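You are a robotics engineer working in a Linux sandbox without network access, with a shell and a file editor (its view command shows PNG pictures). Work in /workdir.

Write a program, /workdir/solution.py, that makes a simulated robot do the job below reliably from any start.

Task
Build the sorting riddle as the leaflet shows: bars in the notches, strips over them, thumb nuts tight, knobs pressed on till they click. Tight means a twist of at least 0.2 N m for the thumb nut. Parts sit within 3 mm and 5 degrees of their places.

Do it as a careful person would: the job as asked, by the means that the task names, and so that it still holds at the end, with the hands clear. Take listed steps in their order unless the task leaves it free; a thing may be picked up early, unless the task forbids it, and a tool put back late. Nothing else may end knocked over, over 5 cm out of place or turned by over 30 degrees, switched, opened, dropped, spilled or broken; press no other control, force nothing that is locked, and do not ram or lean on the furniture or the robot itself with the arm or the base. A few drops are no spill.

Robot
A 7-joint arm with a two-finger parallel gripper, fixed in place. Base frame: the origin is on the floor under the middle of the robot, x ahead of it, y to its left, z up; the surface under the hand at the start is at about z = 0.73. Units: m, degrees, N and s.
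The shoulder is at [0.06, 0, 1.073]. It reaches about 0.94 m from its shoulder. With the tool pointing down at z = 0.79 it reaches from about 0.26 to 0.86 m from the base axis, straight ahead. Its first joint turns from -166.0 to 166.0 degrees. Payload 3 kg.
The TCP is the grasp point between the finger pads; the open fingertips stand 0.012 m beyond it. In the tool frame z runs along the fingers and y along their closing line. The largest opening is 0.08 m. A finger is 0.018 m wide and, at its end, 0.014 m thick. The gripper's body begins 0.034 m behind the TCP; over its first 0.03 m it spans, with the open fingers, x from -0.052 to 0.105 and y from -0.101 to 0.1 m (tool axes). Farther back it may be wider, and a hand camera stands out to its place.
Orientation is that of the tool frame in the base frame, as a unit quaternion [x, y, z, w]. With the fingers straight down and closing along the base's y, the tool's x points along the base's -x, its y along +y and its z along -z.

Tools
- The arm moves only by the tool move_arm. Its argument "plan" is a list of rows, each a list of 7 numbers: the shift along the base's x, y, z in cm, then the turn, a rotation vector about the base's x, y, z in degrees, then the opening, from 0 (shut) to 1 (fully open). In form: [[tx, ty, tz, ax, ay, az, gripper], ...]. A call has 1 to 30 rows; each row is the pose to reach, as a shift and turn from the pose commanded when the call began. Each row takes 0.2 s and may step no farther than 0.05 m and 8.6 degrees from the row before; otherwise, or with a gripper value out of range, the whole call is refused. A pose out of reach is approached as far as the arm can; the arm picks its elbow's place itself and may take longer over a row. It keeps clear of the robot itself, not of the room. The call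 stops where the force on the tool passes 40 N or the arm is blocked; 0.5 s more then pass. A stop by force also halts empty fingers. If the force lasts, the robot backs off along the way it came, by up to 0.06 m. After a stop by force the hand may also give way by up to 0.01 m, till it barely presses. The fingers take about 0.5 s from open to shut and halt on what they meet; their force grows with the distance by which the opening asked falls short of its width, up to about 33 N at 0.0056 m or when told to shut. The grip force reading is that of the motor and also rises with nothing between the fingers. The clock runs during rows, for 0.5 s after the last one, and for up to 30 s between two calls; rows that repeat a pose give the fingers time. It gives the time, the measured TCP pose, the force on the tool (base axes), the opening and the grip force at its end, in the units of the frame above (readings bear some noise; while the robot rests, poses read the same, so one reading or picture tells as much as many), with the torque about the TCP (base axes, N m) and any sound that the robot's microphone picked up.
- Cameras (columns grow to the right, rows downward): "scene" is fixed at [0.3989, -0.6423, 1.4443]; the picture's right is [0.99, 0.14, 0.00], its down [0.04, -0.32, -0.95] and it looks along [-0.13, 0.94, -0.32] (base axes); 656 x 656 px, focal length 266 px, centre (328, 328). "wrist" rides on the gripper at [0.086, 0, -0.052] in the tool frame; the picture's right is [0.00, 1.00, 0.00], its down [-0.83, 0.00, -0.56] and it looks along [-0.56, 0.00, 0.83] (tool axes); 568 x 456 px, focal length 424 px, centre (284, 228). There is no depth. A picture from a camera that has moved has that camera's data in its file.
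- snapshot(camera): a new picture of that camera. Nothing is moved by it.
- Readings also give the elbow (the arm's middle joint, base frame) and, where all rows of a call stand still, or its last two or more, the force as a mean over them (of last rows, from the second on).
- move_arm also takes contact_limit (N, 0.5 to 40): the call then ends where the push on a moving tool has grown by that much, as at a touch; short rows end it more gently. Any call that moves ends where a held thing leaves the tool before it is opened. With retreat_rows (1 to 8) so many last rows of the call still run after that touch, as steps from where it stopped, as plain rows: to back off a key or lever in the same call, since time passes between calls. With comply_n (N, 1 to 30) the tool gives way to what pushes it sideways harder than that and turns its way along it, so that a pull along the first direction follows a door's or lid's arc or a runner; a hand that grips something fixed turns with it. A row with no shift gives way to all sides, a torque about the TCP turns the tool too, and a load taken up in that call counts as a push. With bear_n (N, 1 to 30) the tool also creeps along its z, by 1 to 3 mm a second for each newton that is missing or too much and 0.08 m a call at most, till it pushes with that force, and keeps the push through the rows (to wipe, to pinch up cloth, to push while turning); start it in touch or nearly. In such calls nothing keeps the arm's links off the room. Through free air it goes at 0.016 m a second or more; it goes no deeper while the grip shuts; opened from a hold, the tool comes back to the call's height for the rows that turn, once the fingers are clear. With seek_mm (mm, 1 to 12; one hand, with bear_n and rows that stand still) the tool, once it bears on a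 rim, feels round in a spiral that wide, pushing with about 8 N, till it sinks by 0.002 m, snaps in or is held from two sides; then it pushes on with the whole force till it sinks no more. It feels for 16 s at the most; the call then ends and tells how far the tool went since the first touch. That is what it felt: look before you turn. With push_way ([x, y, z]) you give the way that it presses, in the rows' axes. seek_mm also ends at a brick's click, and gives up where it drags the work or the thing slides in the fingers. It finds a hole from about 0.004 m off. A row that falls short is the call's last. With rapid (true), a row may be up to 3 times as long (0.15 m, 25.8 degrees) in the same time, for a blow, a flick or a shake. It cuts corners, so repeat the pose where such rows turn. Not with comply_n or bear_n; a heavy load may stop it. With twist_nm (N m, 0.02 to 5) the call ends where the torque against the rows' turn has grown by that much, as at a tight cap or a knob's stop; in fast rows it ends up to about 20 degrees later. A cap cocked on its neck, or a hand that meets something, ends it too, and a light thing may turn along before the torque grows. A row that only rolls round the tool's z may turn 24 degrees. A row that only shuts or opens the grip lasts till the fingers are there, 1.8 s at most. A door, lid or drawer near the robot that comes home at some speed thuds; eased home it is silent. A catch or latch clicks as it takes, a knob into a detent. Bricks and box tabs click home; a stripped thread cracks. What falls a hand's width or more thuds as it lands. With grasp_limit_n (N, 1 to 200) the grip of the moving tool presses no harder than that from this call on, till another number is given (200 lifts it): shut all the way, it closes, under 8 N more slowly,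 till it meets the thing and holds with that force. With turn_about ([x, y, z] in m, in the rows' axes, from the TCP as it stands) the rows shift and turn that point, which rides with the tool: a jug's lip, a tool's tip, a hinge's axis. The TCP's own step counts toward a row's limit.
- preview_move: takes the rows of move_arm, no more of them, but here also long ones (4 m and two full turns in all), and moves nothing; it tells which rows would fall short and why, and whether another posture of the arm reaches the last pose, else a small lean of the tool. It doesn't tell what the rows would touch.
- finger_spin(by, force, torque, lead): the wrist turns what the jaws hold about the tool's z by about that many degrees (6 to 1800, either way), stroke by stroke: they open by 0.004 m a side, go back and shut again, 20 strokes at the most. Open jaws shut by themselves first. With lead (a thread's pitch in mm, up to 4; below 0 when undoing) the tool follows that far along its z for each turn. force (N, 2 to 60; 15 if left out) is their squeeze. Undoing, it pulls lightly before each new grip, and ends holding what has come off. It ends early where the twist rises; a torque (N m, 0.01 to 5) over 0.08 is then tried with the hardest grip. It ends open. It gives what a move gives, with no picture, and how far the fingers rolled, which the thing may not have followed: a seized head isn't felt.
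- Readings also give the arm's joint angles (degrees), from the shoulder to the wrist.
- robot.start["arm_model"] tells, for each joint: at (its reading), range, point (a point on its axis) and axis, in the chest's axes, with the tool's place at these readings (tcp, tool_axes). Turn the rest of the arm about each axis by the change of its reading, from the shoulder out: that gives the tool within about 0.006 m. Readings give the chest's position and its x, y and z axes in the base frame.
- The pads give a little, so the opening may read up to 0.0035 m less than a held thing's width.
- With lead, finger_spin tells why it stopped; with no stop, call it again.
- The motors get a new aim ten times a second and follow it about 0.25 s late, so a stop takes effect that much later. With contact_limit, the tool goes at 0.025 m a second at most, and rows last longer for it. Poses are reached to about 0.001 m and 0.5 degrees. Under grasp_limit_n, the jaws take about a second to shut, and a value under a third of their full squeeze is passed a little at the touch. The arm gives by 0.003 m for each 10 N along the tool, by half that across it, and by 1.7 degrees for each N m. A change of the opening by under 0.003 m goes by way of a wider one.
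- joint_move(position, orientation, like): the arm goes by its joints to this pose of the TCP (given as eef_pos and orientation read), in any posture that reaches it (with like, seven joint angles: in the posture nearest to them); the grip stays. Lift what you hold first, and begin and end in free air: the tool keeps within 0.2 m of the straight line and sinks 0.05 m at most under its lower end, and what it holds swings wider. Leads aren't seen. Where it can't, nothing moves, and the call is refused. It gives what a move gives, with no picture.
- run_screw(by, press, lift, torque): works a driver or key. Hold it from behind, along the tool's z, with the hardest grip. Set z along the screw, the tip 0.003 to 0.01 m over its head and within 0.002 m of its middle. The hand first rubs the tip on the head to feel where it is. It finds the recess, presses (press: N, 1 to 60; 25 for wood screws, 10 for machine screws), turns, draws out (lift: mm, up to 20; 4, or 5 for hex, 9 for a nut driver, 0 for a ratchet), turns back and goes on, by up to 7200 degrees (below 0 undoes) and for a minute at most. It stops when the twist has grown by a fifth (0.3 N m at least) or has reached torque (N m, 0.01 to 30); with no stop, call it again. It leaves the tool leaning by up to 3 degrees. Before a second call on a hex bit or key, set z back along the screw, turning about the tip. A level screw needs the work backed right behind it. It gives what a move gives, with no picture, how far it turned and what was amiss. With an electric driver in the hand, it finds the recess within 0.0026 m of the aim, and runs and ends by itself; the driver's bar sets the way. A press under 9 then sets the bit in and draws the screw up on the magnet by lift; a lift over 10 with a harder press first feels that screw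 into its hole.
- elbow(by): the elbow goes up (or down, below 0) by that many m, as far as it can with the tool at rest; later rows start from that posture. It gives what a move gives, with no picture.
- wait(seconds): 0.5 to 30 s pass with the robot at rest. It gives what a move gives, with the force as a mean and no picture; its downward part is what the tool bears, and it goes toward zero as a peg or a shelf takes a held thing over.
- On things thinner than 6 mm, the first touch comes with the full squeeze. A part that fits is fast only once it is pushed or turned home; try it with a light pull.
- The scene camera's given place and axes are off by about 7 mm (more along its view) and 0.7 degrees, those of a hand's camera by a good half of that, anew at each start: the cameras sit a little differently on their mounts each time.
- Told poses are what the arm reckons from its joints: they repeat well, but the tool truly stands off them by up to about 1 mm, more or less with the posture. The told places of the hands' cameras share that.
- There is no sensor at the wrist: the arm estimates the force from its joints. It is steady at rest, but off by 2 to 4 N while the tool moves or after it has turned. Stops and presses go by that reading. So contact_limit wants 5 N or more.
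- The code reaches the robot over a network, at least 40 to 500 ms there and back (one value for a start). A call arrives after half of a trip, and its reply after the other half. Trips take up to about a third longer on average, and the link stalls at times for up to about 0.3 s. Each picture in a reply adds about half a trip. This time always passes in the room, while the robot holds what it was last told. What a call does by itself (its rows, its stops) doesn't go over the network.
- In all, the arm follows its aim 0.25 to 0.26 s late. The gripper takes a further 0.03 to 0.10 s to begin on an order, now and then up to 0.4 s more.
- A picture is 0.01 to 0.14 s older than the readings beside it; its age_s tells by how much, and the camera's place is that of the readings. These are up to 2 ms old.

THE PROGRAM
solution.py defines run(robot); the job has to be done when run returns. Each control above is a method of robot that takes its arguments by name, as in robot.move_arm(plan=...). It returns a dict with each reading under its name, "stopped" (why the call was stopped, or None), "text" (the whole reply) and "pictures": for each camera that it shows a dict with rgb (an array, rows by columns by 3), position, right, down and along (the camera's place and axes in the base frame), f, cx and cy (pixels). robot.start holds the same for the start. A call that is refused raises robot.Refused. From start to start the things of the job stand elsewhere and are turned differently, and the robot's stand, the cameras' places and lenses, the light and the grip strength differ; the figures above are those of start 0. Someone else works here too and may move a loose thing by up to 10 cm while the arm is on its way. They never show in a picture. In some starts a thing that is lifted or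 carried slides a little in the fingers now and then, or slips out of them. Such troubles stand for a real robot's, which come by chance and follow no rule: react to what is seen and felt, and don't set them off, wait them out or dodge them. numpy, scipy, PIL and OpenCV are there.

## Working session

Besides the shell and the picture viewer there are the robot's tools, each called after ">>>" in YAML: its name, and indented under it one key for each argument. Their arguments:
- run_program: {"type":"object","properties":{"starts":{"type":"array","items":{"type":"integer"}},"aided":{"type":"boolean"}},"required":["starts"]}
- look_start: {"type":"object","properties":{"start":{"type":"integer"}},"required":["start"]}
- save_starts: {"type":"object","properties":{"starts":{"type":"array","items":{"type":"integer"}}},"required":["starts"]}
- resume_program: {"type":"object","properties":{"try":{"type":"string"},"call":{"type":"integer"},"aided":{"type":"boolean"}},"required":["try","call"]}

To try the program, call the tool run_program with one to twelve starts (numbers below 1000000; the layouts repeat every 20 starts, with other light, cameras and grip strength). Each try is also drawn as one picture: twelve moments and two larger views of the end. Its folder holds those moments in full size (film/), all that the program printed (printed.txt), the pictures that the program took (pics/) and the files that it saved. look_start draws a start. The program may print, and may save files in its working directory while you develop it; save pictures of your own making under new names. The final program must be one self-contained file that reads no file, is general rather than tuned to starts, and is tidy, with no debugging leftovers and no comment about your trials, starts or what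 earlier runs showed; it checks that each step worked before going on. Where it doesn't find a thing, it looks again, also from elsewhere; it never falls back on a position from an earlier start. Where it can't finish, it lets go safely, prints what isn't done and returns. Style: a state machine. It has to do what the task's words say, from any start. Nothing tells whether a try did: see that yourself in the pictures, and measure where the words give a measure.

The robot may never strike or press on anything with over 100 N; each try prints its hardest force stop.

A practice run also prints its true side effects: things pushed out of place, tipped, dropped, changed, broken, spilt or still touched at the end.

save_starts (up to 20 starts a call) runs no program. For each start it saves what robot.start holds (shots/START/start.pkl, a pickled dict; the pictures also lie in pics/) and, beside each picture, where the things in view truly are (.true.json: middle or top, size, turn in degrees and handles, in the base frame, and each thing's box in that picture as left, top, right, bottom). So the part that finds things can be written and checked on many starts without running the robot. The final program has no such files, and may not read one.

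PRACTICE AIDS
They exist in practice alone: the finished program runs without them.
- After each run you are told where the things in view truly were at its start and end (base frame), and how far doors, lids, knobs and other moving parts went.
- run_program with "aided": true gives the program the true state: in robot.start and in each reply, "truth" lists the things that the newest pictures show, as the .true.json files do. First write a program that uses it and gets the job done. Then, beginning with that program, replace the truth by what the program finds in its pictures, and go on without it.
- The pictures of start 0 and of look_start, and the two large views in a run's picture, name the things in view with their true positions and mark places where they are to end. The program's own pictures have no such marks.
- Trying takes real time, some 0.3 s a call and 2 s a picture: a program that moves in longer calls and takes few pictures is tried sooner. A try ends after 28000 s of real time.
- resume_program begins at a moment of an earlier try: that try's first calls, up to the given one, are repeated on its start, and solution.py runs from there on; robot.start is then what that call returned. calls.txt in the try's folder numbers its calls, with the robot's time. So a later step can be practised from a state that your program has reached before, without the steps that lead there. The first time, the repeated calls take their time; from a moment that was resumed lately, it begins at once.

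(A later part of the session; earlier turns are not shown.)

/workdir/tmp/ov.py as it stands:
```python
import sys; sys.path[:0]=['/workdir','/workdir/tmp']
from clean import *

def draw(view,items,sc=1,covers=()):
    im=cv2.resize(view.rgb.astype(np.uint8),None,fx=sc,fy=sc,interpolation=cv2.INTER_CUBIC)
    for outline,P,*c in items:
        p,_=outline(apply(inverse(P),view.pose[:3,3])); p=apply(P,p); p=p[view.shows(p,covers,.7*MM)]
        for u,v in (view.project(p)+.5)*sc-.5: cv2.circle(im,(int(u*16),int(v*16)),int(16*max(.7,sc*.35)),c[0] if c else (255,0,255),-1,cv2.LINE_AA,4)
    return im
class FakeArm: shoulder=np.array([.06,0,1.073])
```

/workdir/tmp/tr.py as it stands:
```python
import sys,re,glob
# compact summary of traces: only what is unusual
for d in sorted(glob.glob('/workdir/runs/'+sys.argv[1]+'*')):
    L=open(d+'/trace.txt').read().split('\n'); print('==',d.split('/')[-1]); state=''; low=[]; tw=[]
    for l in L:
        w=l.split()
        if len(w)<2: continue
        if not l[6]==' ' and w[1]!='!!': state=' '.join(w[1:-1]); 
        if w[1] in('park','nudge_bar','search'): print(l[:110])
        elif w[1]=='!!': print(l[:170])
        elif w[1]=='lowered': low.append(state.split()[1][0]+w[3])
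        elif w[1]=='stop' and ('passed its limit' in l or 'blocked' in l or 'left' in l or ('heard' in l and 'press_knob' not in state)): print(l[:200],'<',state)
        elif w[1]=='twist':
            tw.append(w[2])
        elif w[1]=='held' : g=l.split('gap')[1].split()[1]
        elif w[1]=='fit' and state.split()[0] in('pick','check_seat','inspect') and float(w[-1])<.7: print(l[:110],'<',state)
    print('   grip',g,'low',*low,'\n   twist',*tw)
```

>>> run_program:
  starts: [1,3,5,14,16,18,20,21,23,24]

```text
start 1: the program ran to its end; ended at 863 s after 471 calls; force stops 1, the hardest at 40 N; side effects: none; picture: runs/029_start1/film.png
truly, at the start (base frame, m): aluminium bar middle [0.501, 0.175, 0.753], turned 0.0 degrees; aluminium bar middle [0.534, 0.178, 0.753], turned 0.0 degrees; aluminium bar middle [0.568, 0.182, 0.753], turned 0.0 degrees; aluminium bar middle [0.602, 0.185, 0.753], turned 0.0 degrees; aluminium bar middle [0.636, 0.189, 0.753], turned 0.0 degrees; aluminium bar middle [0.67, 0.192, 0.753], turned 0.0 degrees; aluminium bar middle [0.704, 0.196, 0.753], turned 0.0 degrees; clamp strip middle [0.405, -0.078, 0.735], turned 69.0 degrees; clamp strip middle [0.489, -0.528, 0.735], turned 38.0 degrees; thumb nut middle [0.768, -0.271, 0.737], turned 20.0 degrees; thumb nut middle [0.789, -0.331, 0.737], turned 106.0 degrees; thumb nut middle [0.479, -0.246, 0.737], turned 22.0 degrees; thumb nut middle [0.453, -0.412, 0.737], turned 3.0 degrees; red knob middle [0.742, -0.431, 0.747], turned -162.0 degrees; red knob middle [0.567, -0.289, 0.747], turned -118.0 degrees; riddle frame middle [0.618, -0.12, 0.757], turned -90.0 degrees
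truly, at the end (base frame, m): aluminium bar middle [0.598, -0.12, 0.761], turned 179.0 degrees; aluminium bar middle [0.578, -0.12, 0.761], turned 179.0 degrees; aluminium bar middle [0.658, -0.12, 0.761], turned 179.0 degrees; aluminium bar middle [0.637, -0.121, 0.76], turned 179.0 degrees; aluminium bar middle [0.618, -0.121, 0.76], turned 179.0 degrees; aluminium bar middle [0.678, -0.121, 0.761], turned 179.0 degrees; aluminium bar middle [0.558, -0.12, 0.761], turned 179.0 degrees; clamp strip middle [0.62, -0.02, 0.771], turned 179.0 degrees; clamp strip middle [0.617, -0.219, 0.771], turned -1.0 degrees; thumb nut middle [0.702, -0.221, 0.783], turned -22.0 degrees; thumb nut middle [0.532, -0.219, 0.783], turned -51.0 degrees; thumb nut middle [0.704, -0.021, 0.783], turned -62.0 degrees; thumb nut middle [0.534, -0.019, 0.783], turned -81.0 degrees; red knob middle [0.703, -0.121, 0.783], turned 92.0 degrees; red knob middle [0.533, -0.119, 0.783], turned -103.0 degrees; riddle frame middle [0.618, -0.12, 0.757], turned -91.0 degrees
The riddle is built.
real 1470 s

start 3: the program ran to its end; ended at 961 s after 455 calls; force stops 1, the hardest at 40 N; side effects: none; picture: runs/029_start3/film.png
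truly, at the start (base frame, m): aluminium bar middle [0.208, 0.482, 0.753], turned 0.0 degrees; aluminium bar middle [0.216, 0.515, 0.753], turned 0.0 degrees; aluminium bar middle [0.225, 0.548, 0.753], turned 0.0 degrees; aluminium bar middle [0.234, 0.58, 0.753], turned 0.0 degrees; aluminium bar middle [0.242, 0.613, 0.753], turned 0.0 degrees; aluminium bar middle [0.251, 0.646, 0.753], turned 0.0 degrees; aluminium bar middle [0.26, 0.679, 0.753], turned 0.0 degrees; clamp strip middle [0.588, 0.324, 0.735], turned 43.0 degrees; clamp strip middle [0.712, 0.202, 0.735], turned -49.0 degrees; thumb nut middle [0.707, 0.297, 0.737], turned 61.0 degrees; thumb nut middle [0.732, 0.432, 0.737], turned -147.0 degrees; thumb nut middle [0.68, 0.445, 0.737], turned 151.0 degrees; thumb nut middle [0.498, 0.099, 0.737], turned -147.0 degrees; red knob middle [0.646, 0.509, 0.747], turned 75.0 degrees; red knob middle [0.46, 0.184, 0.747], turned 66.0 degrees; bar rest middle [0.234, 0.58, 0.741], turned -15.0 degrees
truly, at the end (base frame, m): aluminium bar middle [0.486, 0.458, 0.761], turned 45.0 degrees; aluminium bar middle [0.472, 0.444, 0.761], turned -136.0 degrees; aluminium bar middle [0.515, 0.486, 0.761], turned -136.0 degrees; aluminium bar middle [0.5, 0.472, 0.761], turned -136.0 degrees; aluminium bar middle [0.458, 0.43, 0.761], turned 45.0 degrees; aluminium bar middle [0.444, 0.416, 0.76], turned 140.0 degrees; aluminium bar middle [0.529, 0.5, 0.761], turned 44.0 degrees; clamp strip middle [0.556, 0.387, 0.771], turned 44.0 degrees; clamp strip middle [0.417, 0.529, 0.771], turned 44.0 degrees; thumb nut middle [0.617, 0.446, 0.783], turned 39.0 degrees; thumb nut middle [0.496, 0.327, 0.783], turned -23.0 degrees; thumb nut middle [0.477,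 0.589, 0.783], turned 180.0 degrees; thumb nut middle [0.356, 0.47, 0.783], turned -128.0 degrees; red knob middle [0.547, 0.518, 0.783], turned 45.0 degrees; red knob middle [0.426, 0.399, 0.783], turned 80.0 degrees; riddle frame middle [0.486, 0.458, 0.757], turned -46.0 degrees
The riddle is built.
real 1611 s

start 5: the program ran to its end; ended at 907 s after 508 calls; force stops 0; side effects: none; picture: runs/029_start5/film.png
truly, at the start (base frame, m): aluminium bar middle [0.136, 0.688, 0.753], turned 0.0 degrees; aluminium bar middle [0.163, 0.709, 0.753], turned 0.0 degrees; aluminium bar middle [0.189, 0.73, 0.753], turned 0.0 degrees; aluminium bar middle [0.216, 0.751, 0.753], turned 0.0 degrees; aluminium bar middle [0.242, 0.773, 0.753], turned 0.0 degrees; aluminium bar middle [0.269, 0.794, 0.753], turned 0.0 degrees; aluminium bar middle [0.296, 0.815, 0.753], turned 0.0 degrees; clamp strip middle [0.178, 0.462, 0.735], turned 106.0 degrees; clamp strip middle [0.532, 0.183, 0.735], turned 137.0 degrees; thumb nut middle [0.352, 0.314, 0.737], turned -55.0 degrees; thumb nut middle [0.794, 0.339, 0.737], turned 131.0 degrees; thumb nut middle [0.577, 0.565, 0.737], turned -19.0 degrees; thumb nut middle [0.65, 0.49, 0.737], turned -127.0 degrees; red knob middle [0.609, 0.45, 0.747], turned 111.0 degrees; red knob middle [0.328, 0.434, 0.747], turned -102.0 degrees; riddle frame middle [0.38, 0.564, 0.757], turned -45.0 degrees
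truly, at the end (base frame, m): aluminium bar middle [0.381, 0.563, 0.76], turned 45.0 degrees; aluminium bar middle [0.367, 0.549, 0.76], turned -135.0 degrees; aluminium bar middle [0.423, 0.606, 0.761], turned -135.0 degrees; aluminium bar middle [0.409, 0.592, 0.761], turned -135.0 degrees; aluminium bar middle [0.395, 0.578, 0.76], turned 140.0 degrees; aluminium bar middle [0.352, 0.535, 0.761], turned -135.0 degrees; aluminium bar middle [0.338, 0.521, 0.761], turned 45.0 degrees; clamp strip middle [0.451, 0.493, 0.771], turned -135.0 degrees; clamp strip middle [0.31, 0.635, 0.771], turned -135.0 degrees; thumb nut middle [0.249, 0.575, 0.783], turned -35.0 degrees; thumb nut middle [0.39, 0.433, 0.783], turned -52.0 degrees; thumb nut middle [0.37, 0.695, 0.783], turned 85.0 degrees; thumb nut middle [0.511, 0.552, 0.783], turned -67.0 degrees; red knob middle [0.32, 0.504, 0.783], turned 130.0 degrees; red knob middle [0.441, 0.624, 0.783], turned -147.0 degrees; riddle frame middle [0.38, 0.564, 0.757], turned -45.0 degrees
thumb nut 1: the part is not where it was
thumb nut 4: the part is not in the fingers
The riddle is built.
real 1509 s

start 14: the program ran to its end; ended at 1014 s after 462 calls; force stops 0; side effects: none; picture: runs/029_start14/film.png
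truly, at the start (base frame, m): aluminium bar middle [0.206, 0.622, 0.753], turned 0.0 degrees; aluminium bar middle [0.239, 0.631, 0.753], turned 0.0 degrees; aluminium bar middle [0.271, 0.641, 0.753], turned 0.0 degrees; aluminium bar middle [0.304, 0.651, 0.753], turned 0.0 degrees; aluminium bar middle [0.337, 0.66, 0.753], turned 0.0 degrees; aluminium bar middle [0.369, 0.67, 0.753], turned 0.0 degrees; aluminium bar middle [0.402, 0.679, 0.753], turned 0.0 degrees; clamp strip middle [0.48, 0.148, 0.735], turned 48.0 degrees; clamp strip middle [0.613, 0.171, 0.735], turned 35.0 degrees; thumb nut middle [0.803, 0.091, 0.737], turned -8.0 degrees; thumb nut middle [0.424, 0.262, 0.737], turned 107.0 degrees; thumb nut middle [0.809, 0.275, 0.737], turned 17.0 degrees; thumb nut middle [0.74, 0.366, 0.737], turned 151.0 degrees; red knob middle [0.657, 0.023, 0.747], turned 104.0 degrees; red knob middle [0.735, 0.173, 0.747], turned 132.0 degrees; bar rest middle [0.304, 0.651, 0.741], turned -74.0 degrees
truly, at the end (base frame, m): aluminium bar middle [0.536, 0.437, 0.761], turned -135.0 degrees; aluminium bar middle [0.479, 0.38, 0.761], turned -136.0 degrees; aluminium bar middle [0.494, 0.394, 0.761], turned -136.0 degrees; aluminium bar middle [0.55, 0.451, 0.761], turned -135.0 degrees; aluminium bar middle [0.522, 0.422, 0.761], turned -135.0 degrees; aluminium bar middle [0.508, 0.408, 0.761], turned -135.0 degrees; aluminium bar middle [0.565, 0.465, 0.761], turned -135.0 degrees; clamp strip middle [0.452, 0.495, 0.771], turned -136.0 degrees; clamp strip middle [0.592, 0.351, 0.771], turned -136.0 degrees; thumb nut middle [0.652, 0.411, 0.783], turned -23.0 degrees; thumb nut middle [0.391, 0.435, 0.783], turned 96.0 degrees; thumb nut middle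 [0.531, 0.292, 0.783], turned -161.0 degrees; thumb nut middle [0.512, 0.554, 0.783], turned 95.0 degrees; red knob middle [0.461, 0.363, 0.783], turned 149.0 degrees; red knob middle [0.582, 0.482, 0.783], turned 162.0 degrees; riddle frame middle [0.522, 0.423, 0.757], turned -46.0 degrees
The riddle is built.
real 1680 s

start 16: the program ran to its end; ended at 916 s after 470 calls; force stops 0; side effects: none; picture: runs/029_start16/film.png
truly, at the start (base frame, m): aluminium bar middle [0.087, 0.586, 0.753], turned 0.0 degrees; aluminium bar middle [0.095, 0.619, 0.753], turned 0.0 degrees; aluminium bar middle [0.102, 0.652, 0.753], turned 0.0 degrees; aluminium bar middle [0.109, 0.685, 0.753], turned 0.0 degrees; aluminium bar middle [0.116, 0.718, 0.753], turned 0.0 degrees; aluminium bar middle [0.124, 0.752, 0.753], turned 0.0 degrees; aluminium bar middle [0.131, 0.785, 0.753], turned 0.0 degrees; clamp strip middle [0.247, 0.407, 0.735], turned 164.0 degrees; clamp strip middle [0.402, 0.336, 0.735], turned -148.0 degrees; thumb nut middle [0.626, 0.427, 0.737], turned -143.0 degrees; thumb nut middle [0.728, 0.247, 0.737], turned -90.0 degrees; thumb nut middle [0.565, 0.291, 0.737], turned -47.0 degrees; thumb nut middle [0.744, 0.463, 0.737], turned -91.0 degrees; red knob middle [0.613, 0.269, 0.747], turned -4.0 degrees; red knob middle [0.488, 0.326, 0.747], turned 21.0 degrees; bar rest middle [0.109, 0.685, 0.741], turned -12.0 degrees
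truly, at the end (base frame, m): aluminium bar middle [0.394, 0.577, 0.761], turned -135.0 degrees; aluminium bar middle [0.38, 0.563, 0.761], turned -135.0 degrees; aluminium bar middle [0.422, 0.606, 0.76], turned -135.0 degrees; aluminium bar middle [0.366, 0.549, 0.761], turned 45.0 degrees; aluminium bar middle [0.352, 0.535, 0.761], turned 45.0 degrees; aluminium bar middle [0.408, 0.593, 0.76], turned 174.0 degrees; aluminium bar middle [0.337, 0.521, 0.761], turned 45.0 degrees; clamp strip middle [0.309, 0.635, 0.771], turned -135.0 degrees; clamp strip middle [0.45, 0.493, 0.771], turned 45.0 degrees; thumb nut middle [0.369, 0.695, 0.783], turned -147.0 degrees; thumb nut middle [0.51, 0.554, 0.783], turned -93.0 degrees; thumb nut middle [0.249, 0.574, 0.783], turned -32.0 degrees; thumb nut middle [0.39, 0.433, 0.783], turned 110.0 degrees; red knob middle [0.44, 0.624, 0.783], turned 26.0 degrees; red knob middle [0.32, 0.504, 0.783], turned 51.0 degrees; riddle frame middle [0.38, 0.564, 0.757], turned -45.0 degrees
The riddle is built.
real 1588 s

start 18: the program ran to its end; ended at 799 s after 420 calls; force stops 0; side effects: none; picture: runs/029_start18/film.png
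truly, at the start (base frame, m): aluminium bar middle [0.446, 0.28, 0.753], turned 0.0 degrees; aluminium bar middle [0.478, 0.269, 0.753], turned 0.0 degrees; aluminium bar middle [0.51, 0.259, 0.753], turned 0.0 degrees; aluminium bar middle [0.543, 0.248, 0.753], turned 0.0 degrees; aluminium bar middle [0.575, 0.238, 0.753], turned 0.0 degrees; aluminium bar middle [0.607, 0.227, 0.753], turned 0.0 degrees; aluminium bar middle [0.64, 0.216, 0.753], turned 0.0 degrees; clamp strip middle [0.657, -0.222, 0.735], turned -155.0 degrees; clamp strip middle [0.569, -0.412, 0.735], turned -175.0 degrees; thumb nut middle [0.531, -0.198, 0.737], turned -18.0 degrees; thumb nut middle [0.466, 0.021, 0.737], turned -30.0 degrees; thumb nut middle [0.374, -0.338, 0.737], turned -148.0 degrees; thumb nut middle [0.358, -0.134, 0.737], turned 176.0 degrees; red knob middle [0.659, -0.353, 0.747], turned -43.0 degrees; red knob middle [0.482, -0.133, 0.747], turned 136.0 degrees; bar rest middle [0.543, 0.248, 0.741], turned -108.0 degrees
truly, at the end (base frame, m): aluminium bar middle [0.558, -0.02, 0.76], turned -149.0 degrees; aluminium bar middle [0.658, -0.021, 0.76], turned -148.0 degrees; aluminium bar middle [0.678, -0.02, 0.76], turned -146.0 degrees; clamp strip middle [0.617, -0.12, 0.771], turned -1.0 degrees; thumb nut middle [0.512, -0.054, 0.755], turned -66.0 degrees; thumb nut middle [0.702, -0.121, 0.783], turned -130.0 degrees; thumb nut middle [0.534, 0.081, 0.783], turned -141.0 degrees; red knob middle [0.659, -0.353, 0.747], turned -43.0 degrees; red knob middle [0.482, -0.133, 0.747], turned 136.0 degrees; riddle frame middle [0.618, -0.02, 0.757], turned -91.0 degrees; bar rest middle [0.543, 0.248, 0.741], turned -108.0 degrees; leaflet middle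 [0.91, -0.131, 0.863], turned -88.0 degrees
thumb nut 4: the part is not in the fingers
thumb nut 4: the part is not where it was
thumb nut 4: the part is not where it was
thumb nut 4: the part is not where it was
thumb nut 4: the part is not where it was
Gave up: the part is not where it was. Not done: thumb nut 4, knob 1, knob 2.
real 1323 s

start 20: the program ran to its end; ended at 1206 s after 557 calls; force stops 1, the hardest at 40 N; side effects: none; picture: runs/029_start20/film.png
truly, at the start (base frame, m): aluminium bar middle [0.214, 0.517, 0.753], turned 45.0 degrees; aluminium bar middle [0.247, 0.527, 0.753], turned 45.0 degrees; aluminium bar middle [0.279, 0.536, 0.753], turned 45.0 degrees; aluminium bar middle [0.312, 0.545, 0.753], turned 45.0 degrees; aluminium bar middle [0.345, 0.555, 0.753], turned 45.0 degrees; aluminium bar middle [0.377, 0.564, 0.753], turned 45.0 degrees; aluminium bar middle [0.41, 0.573, 0.753], turned 45.0 degrees; clamp strip middle [0.797, 0.008, 0.735], turned 125.0 degrees; clamp strip middle [0.533, 0.135, 0.735], turned 48.0 degrees; thumb nut middle [0.772, 0.248, 0.737], turned -27.0 degrees; thumb nut middle [0.855, 0.142, 0.737], turned 79.0 degrees; thumb nut middle [0.884, 0.186, 0.737], turned 155.0 degrees; thumb nut middle [0.559, 0.041, 0.737], turned -70.0 degrees; red knob middle [0.691, 0.21, 0.747], turned -76.0 degrees; red knob middle [0.74, 0.319, 0.747], turned -119.0 degrees; riddle frame middle [0.557, 0.387, 0.757], turned -45.0 degrees
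truly, at the end (base frame, m): aluminium bar middle [0.572, 0.401, 0.761], turned -135.0 degrees; aluminium bar middle [0.586, 0.415, 0.761], turned -135.0 degrees; aluminium bar middle [0.514, 0.345, 0.761], turned 45.0 degrees; aluminium bar middle [0.529, 0.359, 0.76], turned 148.0 degrees; aluminium bar middle [0.543, 0.373, 0.761], turned 45.0 degrees; aluminium bar middle [0.557, 0.387, 0.761], turned -136.0 degrees; aluminium bar middle [0.6, 0.429, 0.761], turned 45.0 degrees; clamp strip middle [0.488, 0.459, 0.771], turned -136.0 degrees; clamp strip middle [0.627, 0.316, 0.771], turned -136.0 degrees; thumb nut middle [0.688, 0.376, 0.783], turned 152.0 degrees; thumb nut middle [0.547, 0.518, 0.783], turned -60.0 degrees; thumb nut middle [0.567, 0.256, 0.783], turned -36.0 degrees; thumb nut middle [0.426, 0.399, 0.783], turned -53.0 degrees; red knob middle [0.496, 0.328, 0.783], turned -61.0 degrees; red knob middle [0.618, 0.447, 0.783], turned -104.0 degrees; riddle frame middle [0.557, 0.387, 0.757], turned -45.0 degrees
thumb nut 2: the part is not in the fingers
thumb nut 2: the part is not in the fingers
thumb nut 3: the part is not in the fingers
thumb nut 4: the part is not in the fingers
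The riddle is built.
real 1732 s

start 21: the program ran to its end; ended at 886 s after 485 calls; force stops 1, the hardest at 40 N; side effects: none; picture: runs/029_start21/film.png
truly, at the start (base frame, m): aluminium bar middle [0.501, 0.175, 0.753], turned 0.0 degrees; aluminium bar middle [0.535, 0.178, 0.753], turned 0.0 degrees; aluminium bar middle [0.568, 0.182, 0.753], turned 0.0 degrees; aluminium bar middle [0.602, 0.185, 0.753], turned 0.0 degrees; aluminium bar middle [0.636, 0.189, 0.753], turned 0.0 degrees; aluminium bar middle [0.67, 0.192, 0.753], turned 0.0 degrees; aluminium bar middle [0.704, 0.195, 0.753], turned 0.0 degrees; clamp strip middle [0.405, -0.078, 0.735], turned 69.0 degrees; clamp strip middle [0.488, -0.528, 0.735], turned 38.0 degrees; thumb nut middle [0.768, -0.271, 0.737], turned 20.0 degrees; thumb nut middle [0.789, -0.331, 0.737], turned 106.0 degrees; thumb nut middle [0.479, -0.246, 0.737], turned 22.0 degrees; thumb nut middle [0.453, -0.412, 0.737], turned 3.0 degrees; red knob middle [0.742, -0.431, 0.747], turned -162.0 degrees; red knob middle [0.567, -0.289, 0.747], turned -118.0 degrees; riddle frame middle [0.618, -0.12, 0.757], turned -90.0 degrees
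truly, at the end (base frame, m): aluminium bar middle [0.658, -0.12, 0.761], turned 180.0 degrees; aluminium bar middle [0.638, -0.12, 0.76], turned 180.0 degrees; aluminium bar middle [0.618, -0.12, 0.761], turned 180.0 degrees; aluminium bar middle [0.598, -0.119, 0.761], turned 180.0 degrees; aluminium bar middle [0.578, -0.119, 0.76], turned 0.0 degrees; aluminium bar middle [0.677, -0.119, 0.761], turned 180.0 degrees; aluminium bar middle [0.558, -0.12, 0.761], turned 0.0 degrees; clamp strip middle [0.619, -0.02, 0.771], turned 180.0 degrees; clamp strip middle [0.617, -0.22, 0.771], turned 0.0 degrees; thumb nut middle [0.702, -0.221, 0.783], turned 8.0 degrees; thumb nut middle [0.532, -0.219, 0.783], turned -40.0 degrees; thumb nut middle [0.703, -0.021, 0.783], turned -34.0 degrees; thumb nut middle [0.533, -0.02, 0.783], turned 33.0 degrees; red knob middle [0.702, -0.121, 0.783], turned 93.0 degrees; red knob middle [0.532, -0.12, 0.783], turned -103.0 degrees; riddle frame middle [0.617, -0.12, 0.757], turned -90.0 degrees
The riddle is built.
real 1569 s

start 23: the program ran to its end; ended at 1161 s after 537 calls; force stops 2, the hardest at 41 N; side effects: none; picture: runs/029_start23/film.png
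truly, at the start (base frame, m): aluminium bar middle [0.208, 0.482, 0.753], turned 0.0 degrees; aluminium bar middle [0.216, 0.515, 0.753], turned 0.0 degrees; aluminium bar middle [0.225, 0.548, 0.753], turned 0.0 degrees; aluminium bar middle [0.233, 0.58, 0.753], turned 0.0 degrees; aluminium bar middle [0.242, 0.613, 0.753], turned 0.0 degrees; aluminium bar middle [0.251, 0.646, 0.753], turned 0.0 degrees; aluminium bar middle [0.259, 0.679, 0.753], turned 0.0 degrees; clamp strip middle [0.588, 0.324, 0.735], turned 43.0 degrees; clamp strip middle [0.712, 0.202, 0.735], turned -49.0 degrees; thumb nut middle [0.707, 0.297, 0.737], turned 61.0 degrees; thumb nut middle [0.732, 0.433, 0.737], turned -147.0 degrees; thumb nut middle [0.679, 0.445, 0.737], turned 151.0 degrees; thumb nut middle [0.498, 0.1, 0.737], turned -147.0 degrees; red knob middle [0.646, 0.509, 0.747], turned 75.0 degrees; red knob middle [0.46, 0.184, 0.747], turned 66.0 degrees; bar rest middle [0.233, 0.58, 0.741], turned -15.0 degrees
truly, at the end (base frame, m): aluminium bar middle [0.572, 0.264, 0.765], turned 53.0 degrees; aluminium bar middle [0.56, 0.248, 0.763], turned 53.0 degrees; aluminium bar middle [0.583, 0.28, 0.767], turned -127.0 degrees; aluminium bar middle [0.619, 0.328, 0.772], turned 53.0 degrees; aluminium bar middle [0.607, 0.312, 0.77], turned -127.0 degrees; aluminium bar middle [0.595, 0.296, 0.768], turned -127.0 degrees; aluminium bar middle [0.631, 0.343, 0.773], turned -127.0 degrees; clamp strip middle [0.674, 0.235, 0.779], turned 53.0 degrees; clamp strip middle [0.516, 0.355, 0.779], turned 53.0 degrees; thumb nut middle [0.725, 0.302, 0.798], turned 60.0 degrees; thumb nut middle [0.623, 0.166, 0.784], turned -14.0 degrees; thumb nut middle [0.566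, 0.422, 0.798], turned 164.0 degrees; thumb nut middle [0.464, 0.287, 0.784], turned -128.0 degrees; red knob middle [0.646, 0.509, 0.747], turned 75.0 degrees; red knob middle [0.544, 0.227, 0.784], turned 81.0 degrees; riddle frame middle [0.596, 0.296, 0.765], turned -37.0 degrees
bar 3: it stands 5.7 mm too high
thumb nut 2: it is stuck too high on its stud
knob 1: it stands 10.7 mm too high
knob 1: the knob did not click
knob 1: the arm did not get there (stopped in row 6: the force on the tool passed its limit at 41 N (the readings are from after the stop); the commanded pose is now the measured one)
knob 1: the part is not in the fingers
knob 1: the part is not in the fingers
Gave up: the part is not in the fingers. Not done: knob 1, knob 2.
real 1985 s

start 24: the program ran to its end; ended at 927 s after 458 calls; force stops 0; side effects: none; picture: runs/029_start24/film.png
truly, at the start (base frame, m): aluminium bar middle [0.196, 0.61, 0.753], turned 0.0 degrees; aluminium bar middle [0.213, 0.639, 0.753], turned 0.0 degrees; aluminium bar middle [0.231, 0.668, 0.753], turned 0.0 degrees; aluminium bar middle [0.248, 0.697, 0.753], turned 0.0 degrees; aluminium bar middle [0.266, 0.726, 0.753], turned 0.0 degrees; aluminium bar middle [0.283, 0.755, 0.753], turned 0.0 degrees; aluminium bar middle [0.301, 0.785, 0.753], turned 0.0 degrees; clamp strip middle [0.329, 0.404, 0.735], turned 148.0 degrees; clamp strip middle [0.469, 0.222, 0.735], turned -82.0 degrees; thumb nut middle [0.773, 0.318, 0.737], turned -53.0 degrees; thumb nut middle [0.58, 0.367, 0.737], turned -152.0 degrees; thumb nut middle [0.631, 0.399, 0.737], turned -169.0 degrees; thumb nut middle [0.523, 0.31, 0.737], turned 23.0 degrees; red knob middle [0.673, 0.47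, 0.747], turned 122.0 degrees; red knob middle [0.658, 0.309, 0.747], turned 10.0 degrees; riddle frame middle [0.451, 0.494, 0.757], turned -45.0 degrees
truly, at the end (base frame, m): aluminium bar middle [0.465, 0.507, 0.761], turned -135.0 degrees; aluminium bar middle [0.451, 0.493, 0.761], turned 45.0 degrees; aluminium bar middle [0.437, 0.479, 0.761], turned -135.0 degrees; aluminium bar middle [0.423, 0.465, 0.761], turned 45.0 degrees; aluminium bar middle [0.494, 0.535, 0.761], turned 45.0 degrees; aluminium bar middle [0.48, 0.521, 0.761], turned -135.0 degrees; aluminium bar middle [0.408, 0.451, 0.761], turned 44.0 degrees; clamp strip middle [0.52, 0.422, 0.771], turned 44.0 degrees; clamp strip middle [0.381, 0.565, 0.771], turned 44.0 degrees; thumb nut middle [0.46, 0.363, 0.783], turned -161.0 degrees; thumb nut middle [0.582, 0.482, 0.783], turned -172.0 degrees; thumb nut middle [0.441, 0.624, 0.783], turned -172.0 degrees; thumb nut middle [0.32, 0.505, 0.783], turned 17.0 degrees; red knob middle [0.511, 0.553, 0.783], turned 107.0 degrees; red knob middle [0.39, 0.434, 0.783], turned 39.0 degrees; riddle frame middle [0.451, 0.494, 0.757], turned -46.0 degrees
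The riddle is built.
real 1573 s
```

```bash
cd /workdir; python3 tmp/tr.py 029 | cut -c1-230
```

```text
== 029_start1
  457    stop r 11: the force on the tool passed its limit at 40 N (the readings are from after the stop [] [532.9 -19.1 803.2] F [-0.1  0.4 -0.4] gap 0.0 < feel_top thumb nut 1
  667 park thumb nut 4 t1157
  812 park knob 2 t1402
  863 !! The riddle is built.
   grip 25.7 low b9.5 b9.3 b8.9 b9.2 b8.8 b9.0 b9.5 c-0.3 c0.2 t8.2 t6.3 t6.2 t6.2 k0.4 k-0.1 
   twist 17 17 17 17
== 029_start14
  800 park thumb nut 4 t1370
 1014 !! The riddle is built.
   grip 44.9 low b10.5 b9.7 b9.2 b8.2 b9.7 b8.4 b10.1 c0.9 c0.8 t9.0 t9.4 t6.0 t6.7 k0.0 k0.3 
   twist 19 17 17 17
== 029_start16
  708 park thumb nut 4 t1212
  915 !! The riddle is built.
   grip 38.0 low b10.0 b9.6 b10.1 b10.0 b9.6 b9.8 b10.9 c-0.7 c-0.2 t9.1 t6.2 t9.9 t8.8 k-0.7 k0.3 
   twist 17 17 17 16
== 029_start18
  698    stop r 12: the held thing left the tool; the commanded pose is now the measured one [] [ 532.5 -119.4  811.4] F [-1.2  1.1 -0.8] gap 0.0 < carry thumb nut 4
  699 !! thumb nut 4: the part is not in the fingers
  702 search thumb nut 4 t1239
  723    fit thumb nut v56 n1 [ 3.7  0.3 -0.6] [-0. -0.  0.] 0.30 < pick thumb nut 4
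  723 !! thumb nut 4: the part is not where it was
  726 search thumb nut 4 t1261
  748    fit thumb nut v59 n1 [ 2.9 -0.2  0. ] [-0. -0. -0.] 0.29 < pick thumb nut 4
  748 !! thumb nut 4: the part is not where it was
  750 search thumb nut 4 t1284
  772    fit thumb nut v62 n1 [ 2.8 -0.  -0. ] [-0.  0. -0.] 0.34 < pick thumb nut 4
  772 !! thumb nut 4: the part is not where it was
  774 search thumb nut 4 t1304
  796    fit thumb nut v65 n1 [ 3.8 -0.1 -0.4] [-0.  0.  0.] 0.32 < pick thumb nut 4
  796 !! thumb nut 4: the part is not where it was
  798 !! Gave up: the part is not where it was. Not done: thumb nut 4, knob 1, knob 2.
   grip 23.8 low b11.2 b10.3 b10.5 b10.6 b10.4 b10.3 b11.2 c-0.5 c-0.5 t5.3 t5.8 t5.3 
   twist 16 16 19
== 029_start20
  217    stop r 1: the force on the tool passed its limit at 40 N (the readings are from after the stop) [] [597.7 377.1 778.4] F [-1.1 -0.5  1.8] gap 0.0139 < lay_bar bar 3
  593 !! thumb nut 2: the part is not in the fingers
  596 search thumb nut 2 t833
  623 park thumb nut 2 t854
  657    stop r 11: the held thing left the tool; the commanded pose is now the measured one [] [694.9 221.4 811.4] F [ 0.2  1.4 -0.1] gap 0.0 < carry thumb nut 2
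  658 !! thumb nut 2: the part is not in the fingers
  662 search thumb nut 2 t899
  798 park thumb nut 3 t1160
  809    stop r 24: the held thing left the tool; the commanded pose is now the measured one [] [672.4  60.5 769.3] F [-0.3 -4.1 -3.3] gap 0.0 < park thumb nut 3
  810 !! thumb nut 3: the part is not in the fingers
  814 search thumb nut 3 t1178
  951 park thumb nut 4 t1414
  957    stop r 7: the held thing left the tool; the commanded pose is now the measured one [] [858.5 144.3 769.6] F [ 0.4 -1.2  0.5] gap 0.0 < park thumb nut 4
  958 !! thumb nut 4: the part is not in the fingers
  962 search thumb nut 4 t1428
  988 park thumb nut 4 t1454
 1205 !! The riddle is built.
   grip 38.0 low b9.8 b9.3 b9.9 b9.0 b8.8 b9.7 b10.8 c-0.4 c-0.4 t5.9 t6.1 t6.5 t9.4 k-0.2 k-0.1 
   twist 19 17 17 17
== 029_start21
  175    stop r 1: the force on the tool passed its limit at 40 N (the readings are from after the stop) [] [ 637.3 -156.8  776.9] F [-1.8  0.1  4.2] gap 0.0151 < lay_bar bar 3
  675 park thumb nut 4 t1214
  835 park knob 2 t1521
  886 !! The riddle is built.
   grip 44.0 low b9.0 b8.2 b7.3 b7.1 b8.4 b9.0 b9.5 c-0.4 c-0.4 t6.0 t5.9 t5.7 t5.8 k0.8 k0.4 
   twist 16 16 18 19
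== 029_start23
  209 !! bar 3: it stands 5.7 mm too high
  209 nudge_bar bar 3 t283
  701 !! thumb nut 2: it is stuck too high on its stud
  884 park thumb nut 4 t1633
 1047 !! knob 1: it stands 10.7 mm too high
 1047 search knob 1 t1835
 1102 !! knob 1: the knob did not click
 1104 park knob 1 t1916
 1109    stop r 6: the force on the tool passed its limit at 41 N (the readings are from after the stop) [] [445.3 319.3 843.4] F [-7.9  1.6 -2.3] gap 0.0267 < park knob 1
 1110 !! knob 1: the arm did not get there (stopped in row 6: the force on the tool passed its limit at 41 N (the readings are from after the stop); the commanded pose is
 1112 park knob 1 t1934
 1118    stop r 12: the force on the tool passed its limit at 40 N (the readings are from after the stop [] [612.4 191.9 779.4] F [-4.1  1.8  6.3] gap 0.0 < park knob 1
 1120 !! knob 1: the part is not in the fingers
 1124 search knob 1 t1957
 1146    fit knob v73 n1 [-4.3  0.7  0. ] [ 0. -0. -0.] 0.53 < pick knob 1
 1150    fit knob v74 n1 [ 1.2 -1.2 -0. ] [ 0. -0.  0.] 0.56 < pick knob 1
 1157    stop r 8: the held thing left the tool; the commanded pose is now the measured one [] [487.3 275.3 822.2] F [-1.8  1.  -0.5] gap 0.0 < carry knob 1
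 1158 !! knob 1: the part is not in the fingers
 1161 !! Gave up: the part is not in the fingers. Not done: knob 1, knob 2.
   grip 45.0 low b10.1 b9.8 b9.8 b10.3 b9.4 b10.1 b9.7 c1.2 c16.8 t6.2 t9.1 t5.9 t6.0 k9.4 k18.2 
   twist 17 17 13 19 17
== 029_start24
  926 !! The riddle is built.
   grip 20.9 low b8.7 b8.3 b8.2 b8.4 b8.5 b8.9 b9.3 c-0.5 c-0.4 t6.1 t8.9 t5.8 t8.2 k0.2 k0.9 
   twist 17 17 19 17
== 029_start3
  237    stop r 1: the force on the tool passed its limit at 40 N (the readings are from after the stop) [] [513.1 432.5 778. ] F [-1.  -2.1  3.4] gap 0.0188 < lay_bar bar 4
  757 park thumb nut 4 t1291
  961 !! The riddle is built.
   grip 27.0 low b11.6 b10.3 b10.0 b10.1 b10.1 b9.7 b10.9 c16.4 c-0.1 t6.6 t5.8 t5.4 t5.9 k-0.2 k1.1 
   twist 17 17 16 17
== 029_start5
  274 park bar 7 t323
  379    fit thumb nut v47 n1 [0.4 0.4 0. ] [0. 0. 0.] 0.00 < pick thumb nut 1
  379 !! thumb nut 1: the part is not where it was
  381 search thumb nut 1 t411
  699 park thumb nut 4 t1173
  702    stop r 8: the held thing left the tool; the commanded pose is now the measured one [] [774.2 332.4 768.2] F [ 0.9 -0.3 -0.1] gap 0.0 < park thumb nut 4
  703 !! thumb nut 4: the part is not in the fingers
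  706 search thumb nut 4 t1179
  727 park thumb nut 4 t1195
  907 !! The riddle is built.
   grip 42.5 low b10.3 b9.8 b9.4 b9.1 b10.0 b8.5 b10.0 c0.7 c-0.1 t6.0 t6.6 t6.0 t6.2 k0.3 k0.6 
   twist 17 17 17 17
```

```bash
cd /workdir && sed -n '/pick knob 1/,$p' runs/029_start23/trace.txt | cut -c1-170 | head -70; echo; grep -B22 -A12 "stuck too high" runs/029_start23/trace.txt | cut -c1-200
```

```text
 1014 pick knob 1 t1811
 1018    fit knob v62 n1 [0.6 0.  0.2] [-0. -0.  0.] 1.00
 1022    held [-0.1  0.  11.8] [-0.1  0.1  0.2] gap 0.0261 44.9 polar [ 24.6  -0.    0.2 125.3] stretch 0.368
 1022 carry knob 1 t1815
 1026 line_up knob 1 t1817
 1027    fit knob v63 n1 [-0.2  0.2 -0. ] [ 0.1 -0.2  0. ] 0.98
 1027    frame [-0.4  0.3  0.1] 0.1
 1032 press_knob knob 1 t1821
 1034    stop r 8: touch [] [426.3 397.1 803.7] F [ 1.6  2.4 -0.1] gap 0.0261
 1034    lowered to 9.4 F [ 1.6  2.4 -0.1]
 1037    stop r 3: it sank and bears again, or is held from two sides; the commanded pose is now the mea ['heard: snap'] [426.5 397.1 794.6] F [0.8 1.3 3.4] gap 0.0261
 1040 check_seat knob 1 t1832
 1042    frame [ 0.3 -0.2  0.1] -0.1
 1042    fit knob v64 n1 [ 0.1 -0.1 -0.2] [ 0.  0. -0.] 0.94
 1042 feel_top knob 1 t1833
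 1046    stop r 5: touch [] [426.5 397.6 822.2] F [-1.5  2.3  0.2] gap 0.0
 1047 !! knob 1: it stands 10.7 mm too high
 1047 search knob 1 t1835
 1056 pick knob 1 t1841
 1066    fit knob v67 n1 [-0.1 -0.1 -0. ] [0. 0. 0.] 0.99
 1070    held [ 0.4  0.  12.1] [-0.1 -0.2  0.1] gap 0.0261 44.8 polar [ 47.4  -0.2   0.  117.7] stretch 0.457
 1070 carry knob 1 t1848
 1072 line_up knob 1 t1851
 1074    fit knob v68 n1 [ 0.1  1.3 -0.1] [ 0.2 -0.2 -0. ] 0.69
 1074    fit knob v68 n1 [-2.8  1.7  1.1] [-0.1 -0.9  0. ] 0.67
 1074    fit knob v68 n1 [0.9 1.4 1.1] [-0.1  1.2  0. ] 0.63
 1074    fit knob v68 n1 [-1.7  1.6  0.3] [-0.  -0.5 -0. ] 0.81
 1074    fit knob v68 n1 [1.4 1.3 0.8] [-0.1 -0.  -0. ] 0.66
 1074    fit knob v68 n1 [-1.4  1.4  0.8] [0.1 0.6 0. ] 0.78
 1074    fit knob v68 n1 [2.8 1.5 0.2] [-0.1  1.4  0. ] 0.60
 1074    fit knob v68 n1 [-0.8  1.4  0.6] [0.2 0.4 0. ] 0.77
 1074    fit knob v68 n1 [3.2 1.5 0.2] [-0.1  0.1  0. ] 0.66
 1074    fit knob v68 n1 [-0.2  1.4  0.3] [ 0.3 -0.7 -0. ] 0.71
 1074    fit knob v68 n1 [2.7 1.3 0.8] [ 0.  -2.8 -0. ] 0.62
 1074    fit knob v68 n1 [0.3 1.4 0.1] [ 0.3 -1.9 -0. ] 0.72
 1074    fit knob v68 n1 [4.  1.3 0.4] [ 0.  -1.5 -0. ] 0.52
 1074    fit knob v68 n1 [ 1.1  1.6 -0.1] [ 0.  -0.9  0. ] 0.63
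 1074    fit knob v68 n1 [3.9 1.4 1. ] [ 0.  -2.2  0. ] 0.57
 1074    fit knob v68 n1 [ 1.5  1.5 -0. ] [ 0.2 -1.   0. ] 0.60
 1074    fit knob v68 n1 [2.8 1.5 0.5] [ 0.1 -1.7  0. ] 0.59
 1074    fit knob v68 n1 [1.9 1.5 0.2] [0.2 0.2 0. ] 0.68
 1074    fit knob v68 n1 [1.  1.6 0.4] [0.2 0.7 0. ] 0.54
 1074    frame [ 2.1 -1.  -0. ] 0.33
 1078    fit knob v69 n1 [2.2 0.9 0. ] [-0.1  0.2 -0. ] 0.61
 1078    fit knob v69 n1 [ 2.7 -1.8  0.4] [-0.  -0.8  0. ] 0.55
 1078    fit knob v69 n1 [ 5.8 -1.9  0.6] [-0.  0.  0.] 0.62
 1078    fit knob v69 n1 [ 0.3 -0.3  0.5] [ 0.1 -1.3 -0. ] 0.57
 1078    fit knob v69 n1 [ 5.4 -1.8  0.5] [ 0.1 -0.1 -0. ] 0.47
 1078    fit knob v69 n1 [0.4 0.7 1.1] [0.2 0.4 0. ] 0.64
 1078    fit knob v69 n1 [ 5.  -1.7  0.5] [ 0.2 -0.5  0. ] 0.58
 1078    fit knob v69 n1 [ 0.9 -1.4  0. ] [0.1 0.3 0. ] 0.57
 1078    fit knob v69 n1 [ 4.2 -1.8  0.8] [-0.  -0.5  0. ] 0.58
 1078    fit knob v69 n1 [1.4 0.7 1. ] [ 0.3 -0.1 -0. ] 0.63
 1078    fit knob v69 n1 [4.2 0.7 1.8] [ 0.1 -0.8 -0. ] 0.62
 1078    fit knob v69 n1 [2.7 0.8 0.1] [0.1 0.3 0. ] 0.70
 1078    fit knob v69 n1 [5.6 0.7 1.2] [0.1 0.9 0. ] 0.61
 1078    fit knob v69 n1 [ 3.4  0.9 -0.3] [-0.  -0.5 -0. ] 0.66
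 1078    fit knob v69 n1 [ 2.2 -1.3  0.8] [-0.2 -1.7 -0. ] 0.53
 1078    fit knob v69 n1 [3.7 0.9 0.5] [0.2 1.7 0. ] 0.58
 1078    fit knob v69 n1 [ 1.1 -1.4  0.3] [-0.1  0.4 -0. ] 0.47
 1078    fit knob v69 n1 [4.  0.9 0.4] [ 0.3 -0.6  0. ] 0.65
 1078    fit knob v69 n1 [ 0.1 -0.5  0.2] [ 0.2 -0.2 -0. ] 0.55
 1078    frame [ 0.  -1.8 -0.1] -0.52
 1083    fit knob v70 n1 [-1.  -0.2  0.1] [ 0.3 -0.1  0. ] 0.69
 1083    fit knob v70 n1 [-0.7 -2.6  0.5] [ 0.4  0.7 -0. ] 0.53
 1083    fit knob v70 n1 [ 2.2 -2.8  0.9] [0.  1.9 0. ] 0.60
 1083    fit knob v70 n1 [-3.2 -0.1  0.5] [ 0.  -1.3 -0. ] 0.72
 1083    fit knob v70 n1 [ 2.  -2.8  1. ] [-0.1  0.1 -0. ] 0.60
 1083    fit knob v70 n1 [-2.1 -0.   0.3] [0.1 0.4 0. ] 0.59
 1083    fit knob v70 n1 [ 1.4 -2.7  1.1] [ 0.  -0.6 -0. ] 0.62

  558    frame [0.5 0.  0.1] 0.14
  558    fit thumb nut v49 n1 [ 0.  -0.2  0.1] [-0. -0.  0.] 0.91
  558 feel_top thumb nut 1 t804
  566    stop r 11: touch [] [355.8 469.4 803.3] F [-0.1 -2.7  0.1] gap 0.0
  567 pick thumb nut 2 t816
  574    fit thumb nut v50 n1 [-0.2 -0.2  0.2] [0.  0.1 0. ] 0.95
  578    held [0.4 0.  7.4] [-0.  -0.1  0.3] gap 0.0252 45.2 polar [ 24.7   0.    0.  125.1] stretch 0.635
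  578 carry thumb nut 2 t825
  581 line_up thumb nut 2 t831
  583    fit thumb nut v51 n1 [-0.1  0.2 -0.1] [-0.1  0.  -0. ] 0.88
  583    frame [-0.5  0.7 -0.1] 0.1
  587 start_nut thumb nut 2 t841
  589    stop r 6: touch [] [616.2 446.8 799.6] F [-0.9 -2.3 -1.6] gap 0.0252
  589    lowered to 9.1 F [-0.9 -2.3 -1.6]
  610 tighten thumb nut 2 t957
  687    stop r 8: the torque grew by the amount asked; the commanded pose is now the measured one [] [613.8 443.9 787.7] F [ 2.1  1.6 -0.5] gap 0.0255
  691    twist 17 25.5:-0.67 25.5:-0.51 25.5:-0.59 25.5:-0.70 25.5:-0.58 25.5:-0.58 25.5:-0.62 25.5:-0.66 33.9:-0.22 25.5:0.02 25.5:-0.06 34.5:-0.09 34.5:-0.11
  691 check_seat thumb nut 2 t1258
  692    frame [ 0.2 -1.3  0.2] -0.15
  692    fit thumb nut v52 n1 [-0.7 -2.2  1.5] [ 0.  0. -0.] 0.77
  692 feel_top thumb nut 2 t1260
  700    stop r 10: touch [] [617.3 446.5 806.7] F [-1.3  2.1  0.4] gap 0.0
  701 !! thumb nut 2: it is stuck too high on its stud
  701 tighten thumb nut 2 t1271
  744    stop r 2: the torque grew by the amount asked; the commanded pose is now the measured one [] [617.5 446.7 791. ] F [-1.5  0.8  0.7] gap 0.0261
  748    twist 13 33.9:-0.02 33.9:-0.02 27.0:-0.54 27.0:-0.54 27.0:-0.52 27.0:-0.62 26.7:-0.54 27.3:-0.80 34.2:-0.21 26.1:0.17 26.1:0.24 34.2:-0.08 34.2:-0.04
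  748 check_seat thumb nut 2 t1387
  749    frame [ 0. -0. -0.] -0.16
  749    fit thumb nut v53 n1 [0.3 0.2 0.2] [0. 0. 0.] 0.89
  749 feel_top thumb nut 2 t1389
  756    stop r 10: touch [] [617.7 446.1 803.1] F [ 0.4 -0.6  2.5] gap 0.0
  758 pick thumb nut 3 t1398
  761    fit thumb nut v54 n1 [ 0.1 -0.2  0. ] [-0.  0.  0.] 0.84
  766    held [0.4 0.  7.9] [-0.  -0.1  0. ] gap 0.027 45.4 polar [35.7 -0.1 -0.1 99.3] stretch 0.685
  766 carry thumb nut 3 t1405
```

```bash
cd /workdir && for s in 5 18 20; do echo == $s; grep -E "held |left the tool|not in the fingers|^ *[0-9]+ (pick|park|line_up) thumb" runs/029_start$s/trace.txt | sed -n '/thumb/,$p' | cut -c1-175 | sed 's/the held thing left the tool; the commanded pose is now the measured one/LEFT/'; done; sed -n '/pick thumb nut 2/,/search/p' runs/029_start20/trace.txt | head -16 | cut -c1-150; grep -c "left the tool" runs/*/trace.txt | grep -v ":0"
```

```text
== 5
  374 pick thumb nut 1 t407
  389 pick thumb nut 1 t417
  400    held [-0.2  0.   7. ] [-0.1 -0.3  0.1] gap 0.0273 42.0 polar [ 43.5  -0.2   0.  106.4] stretch 0.402
  403 line_up thumb nut 1 t431
  488 pick thumb nut 2 t704
  497    held [0.2 0.  7.5] [-0.3  0.2 -0.2] gap 0.0273 42.2 polar [39.7  0.3 -0.  35.5] stretch 0.689
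  501 line_up thumb nut 2 t718
  590 pick thumb nut 3 t953
  599    held [0.6 0.  8.3] [ 0.2  0.1 -0.1] gap 0.0269 41.8 polar [47.5 -0.2 -0.3 -2.4] stretch 0.687
  604 line_up thumb nut 3 t968
  689 pick thumb nut 4 t1164
  699    held [-0.3  0.   7.4] [  0.2 -10.3  -0. ] gap 0.0255 41.8 polar [ 24.8  -4.7  -9.3 155.3] stretch 0.701
  699 park thumb nut 4 t1173
  702    stop r 8: LEFT [] [774.2 332.4 768.2] F [ 0.9 -0.3 -0.1] gap 0.0
  703 !! thumb nut 4: the part is not in the fingers
  714 pick thumb nut 4 t1187
  727    held [-0.5  0.   7.9] [  0.2 -10.1  -0.1] gap 0.0255 42.3 polar [ 24.9  -4.   -9.3 155.2] stretch 0.699
  727 park thumb nut 4 t1195
  740 pick thumb nut 4 t1213
  750    held [-0.4  0.   8.1] [-0.2 -0.4  0. ] gap 0.0269 41.7 polar [ 25.7   0.   -0.2 125.1] stretch 0.635
  754 line_up thumb nut 4 t1227
  846    held [-0.2  0.  12.2] [-0.1  0.2  0.1] gap 0.0262 41.8 polar [ 39.4   0.1   0.2 125.6] stretch 0.632
  876    held [-0.1  0.  11.9] [ 0.  -0.2  0.1] gap 0.0259 42.5 polar [ 58.3  -0.   -0.3 166.6] stretch 0.435
== 18
  371 pick thumb nut 1 t410
  380    held [0.2 0.  7.7] [ 0.1 -0.1 -0.2] gap 0.0256 24.2 polar [-24.1  -0.2  -0.2 114.3] stretch 0.269
  384 line_up thumb nut 1 t421
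  473 pick thumb nut 2 t695
  483    held [-0.2  0.   7.1] [ 0.2  0.  -0. ] gap 0.0256 24.5 polar [-47.2   0.1  -0.1 122.2] stretch 0.393
  487 line_up thumb nut 2 t713
  572 pick thumb nut 3 t967
  584    held [-0.1  0.   7. ] [ 0.  -0.1  0.2] gap 0.0274 23.9 polar [-22.8  -0.   -0.1 112.6] stretch 0.442
  588 line_up thumb nut 3 t988
  686 pick thumb nut 4 t1226
  694    held [-0.   0.   7.5] [-0.   0.5 -0.1] gap 0.0273 23.8 polar [  3.    0.2   0.5 162.1] stretch 0.343
  698    stop r 12: LEFT [] [ 532.5 -119.4  811.4] F [-1.2  1.1 -0.8] gap 0.0
  699 !! thumb nut 4: the part is not in the fingers
  711 pick thumb nut 4 t1250
  736 pick thumb nut 4 t1273
  761 pick thumb nut 4 t1295
  785 pick thumb nut 4 t1314
== 20
  452 pick thumb nut 1 t465
  463    held [0.8 0.  6.9] [ 0.  -0.1 -0.1] gap 0.0266 38.0 polar [  4.7  -0.   -0.3 115.3] stretch 0.429
  467 line_up thumb nut 1 t476
  582 pick thumb nut 2 t822
  593 !! thumb nut 2: the part is not in the fingers
  607 pick thumb nut 2 t842
  623    held [-0.2  0.   7.9] [ 0.2 -9.9 -0. ] gap 0.0271 38.4 polar [ 15.9  -2.6  -9.5 164.1] stretch 0.700
  623 park thumb nut 2 t854
  642 pick thumb nut 2 t883
  654    held [-0.3  0.   7.8] [-0.4  0.   0.3] gap 0.0271 38.0 polar [  3.9  -0.1   0.2 118.8] stretch 0.525
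  657    stop r 11: LEFT [] [694.9 221.4 811.4] F [ 0.2  1.4 -0.1] gap 0.0
  658 !! thumb nut 2: the part is not in the fingers
  672 pick thumb nut 2 t909
  685    held [0.6 0.  7.2] [ 0.1 -0.1 -0.2] gap 0.0266 37.4 polar [  8.3   0.   -0.2 126.9] stretch 0.545
  689 line_up thumb nut 2 t923
  788 pick thumb nut 3 t1153
  798    held [0.  0.  7.9] [ 0.1 -9.9  0. ] gap 0.0271 37.6 polar [ 10.1   0.9  -9.9 184.9] stretch 0.698
  798 park thumb nut 3 t1160
  809    stop r 24: LEFT [] [672.4  60.5 769.3] F [-0.3 -4.1 -3.3] gap 0.0
  810 !! thumb nut 3: the part is not in the fingers
  824 pick thumb nut 3 t1186
  835    held [-0.5  0.   7.7] [-0.2  0.3  0.3] gap 0.0266 38.3 polar [  6.7   0.2   0.3 113.1] stretch 0.580
  840 line_up thumb nut 3 t1202
  939 pick thumb nut 4 t1404
  951    held [-1.9  0.   8.7] [  0.1 -28.1  -0. ] gap 0.0271 38.0 polar [ 12.7  -6.2 -27.  167.4] stretch 0.696
  951 park thumb nut 4 t1414
  957    stop r 7: LEFT [] [858.5 144.3 769.6] F [ 0.4 -1.2  0.5] gap 0.0
  958 !! thumb nut 4: the part is not in the fingers
  973 pick thumb nut 4 t1439
  988    held [-2.  0.  9.] [ -0.2 -28.3   0.2] gap 0.0271 38.4 polar [ 12.6 -13.3 -25.  152.2] stretch 0.697
  988 park thumb nut 4 t1454
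 1008 pick thumb nut 4 t1483
 1019    held [-0.1  0.   6.7] [-0.1 -0.5  0.5] gap 0.0273 38.4 polar [  0.1  -0.5  -0.1 122.1] stretch 0.538
 1023 line_up thumb nut 4 t1495
 1039    stop r 3: it sank and bears again, or is held from two sides; the commanded pose is now the mea [] [568.3 257.  796.3] F [-1.4  0.9  4.9] gap 0.0273
 1134    held [ 0.2  0.  11.8] [ 0.1 -0.2 -0.1] gap 0.0264 37.9 polar [ 18.4  -0.3  -0.2 116.7] stretch 0.586
 1169    held [ 0.1  0.  12.3] [ 0.1 -0.4  0.3] gap 0.0262 38.0 polar [ 25.1  -0.4  -0.4 124.6] stretch 0.670
  582 pick thumb nut 2 t822
  588    fit thumb nut v49 n1 [ 0.3 -0.9  0.1] [0. 0. 0.] 0.92
  593 !! thumb nut 2: the part is not in the fingers
  593 recover thumb nut 2 t831
  596 search thumb nut 2 t833
  607 pick thumb nut 2 t842
  618    fit thumb nut v52 n1 [ 0.1 -0.5  0.1] [ 0.   0.1 -0. ] 0.98
  623    held [-0.2  0.   7.9] [ 0.2 -9.9 -0. ] gap 0.0271 38.4 polar [ 15.9  -2.6  -9.5 164.1] stretch 0.700
  623 park thumb nut 2 t854
  634    fit thumb nut v53 n1 [ 0.1  0.3 -0.1] [-0.1 -0.   0. ] 0.98
  638    stop r 7: touch [] [657.2  41.5 745. ] F [-0.4 -0.1  1. ] gap 0.0271
  642 pick thumb nut 2 t883
  648    fit thumb nut v54 n1 [ 0.  -0.1 -0.2] [ 0.  0. -0.] 0.86
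  654    held [-0.3  0.   7.8] [-0.4  0.   0.3] gap 0.0271 38.0 polar [  3.9  -0.1   0.2 118.8] stretch 0.525
  654 carry thumb nut 2 t892
  657    stop r 11: the held thing left the tool; the commanded pose is now the measured one [] [694.9 221.4 811.4] F [ 0.2  1.4 -0.1] gap 0.0
runs/027_start14/trace.txt:2
runs/029_start18/trace.txt:1
runs/029_start20/trace.txt:3
runs/029_start23/trace.txt:1
runs/029_start5/trace.txt:1
```

```bash
cd /workdir/tmp && python3 lv.py o.png 029_start18:53,54,55,56 cols=2 sc=1 ov=0
```

```text
(no output)
```

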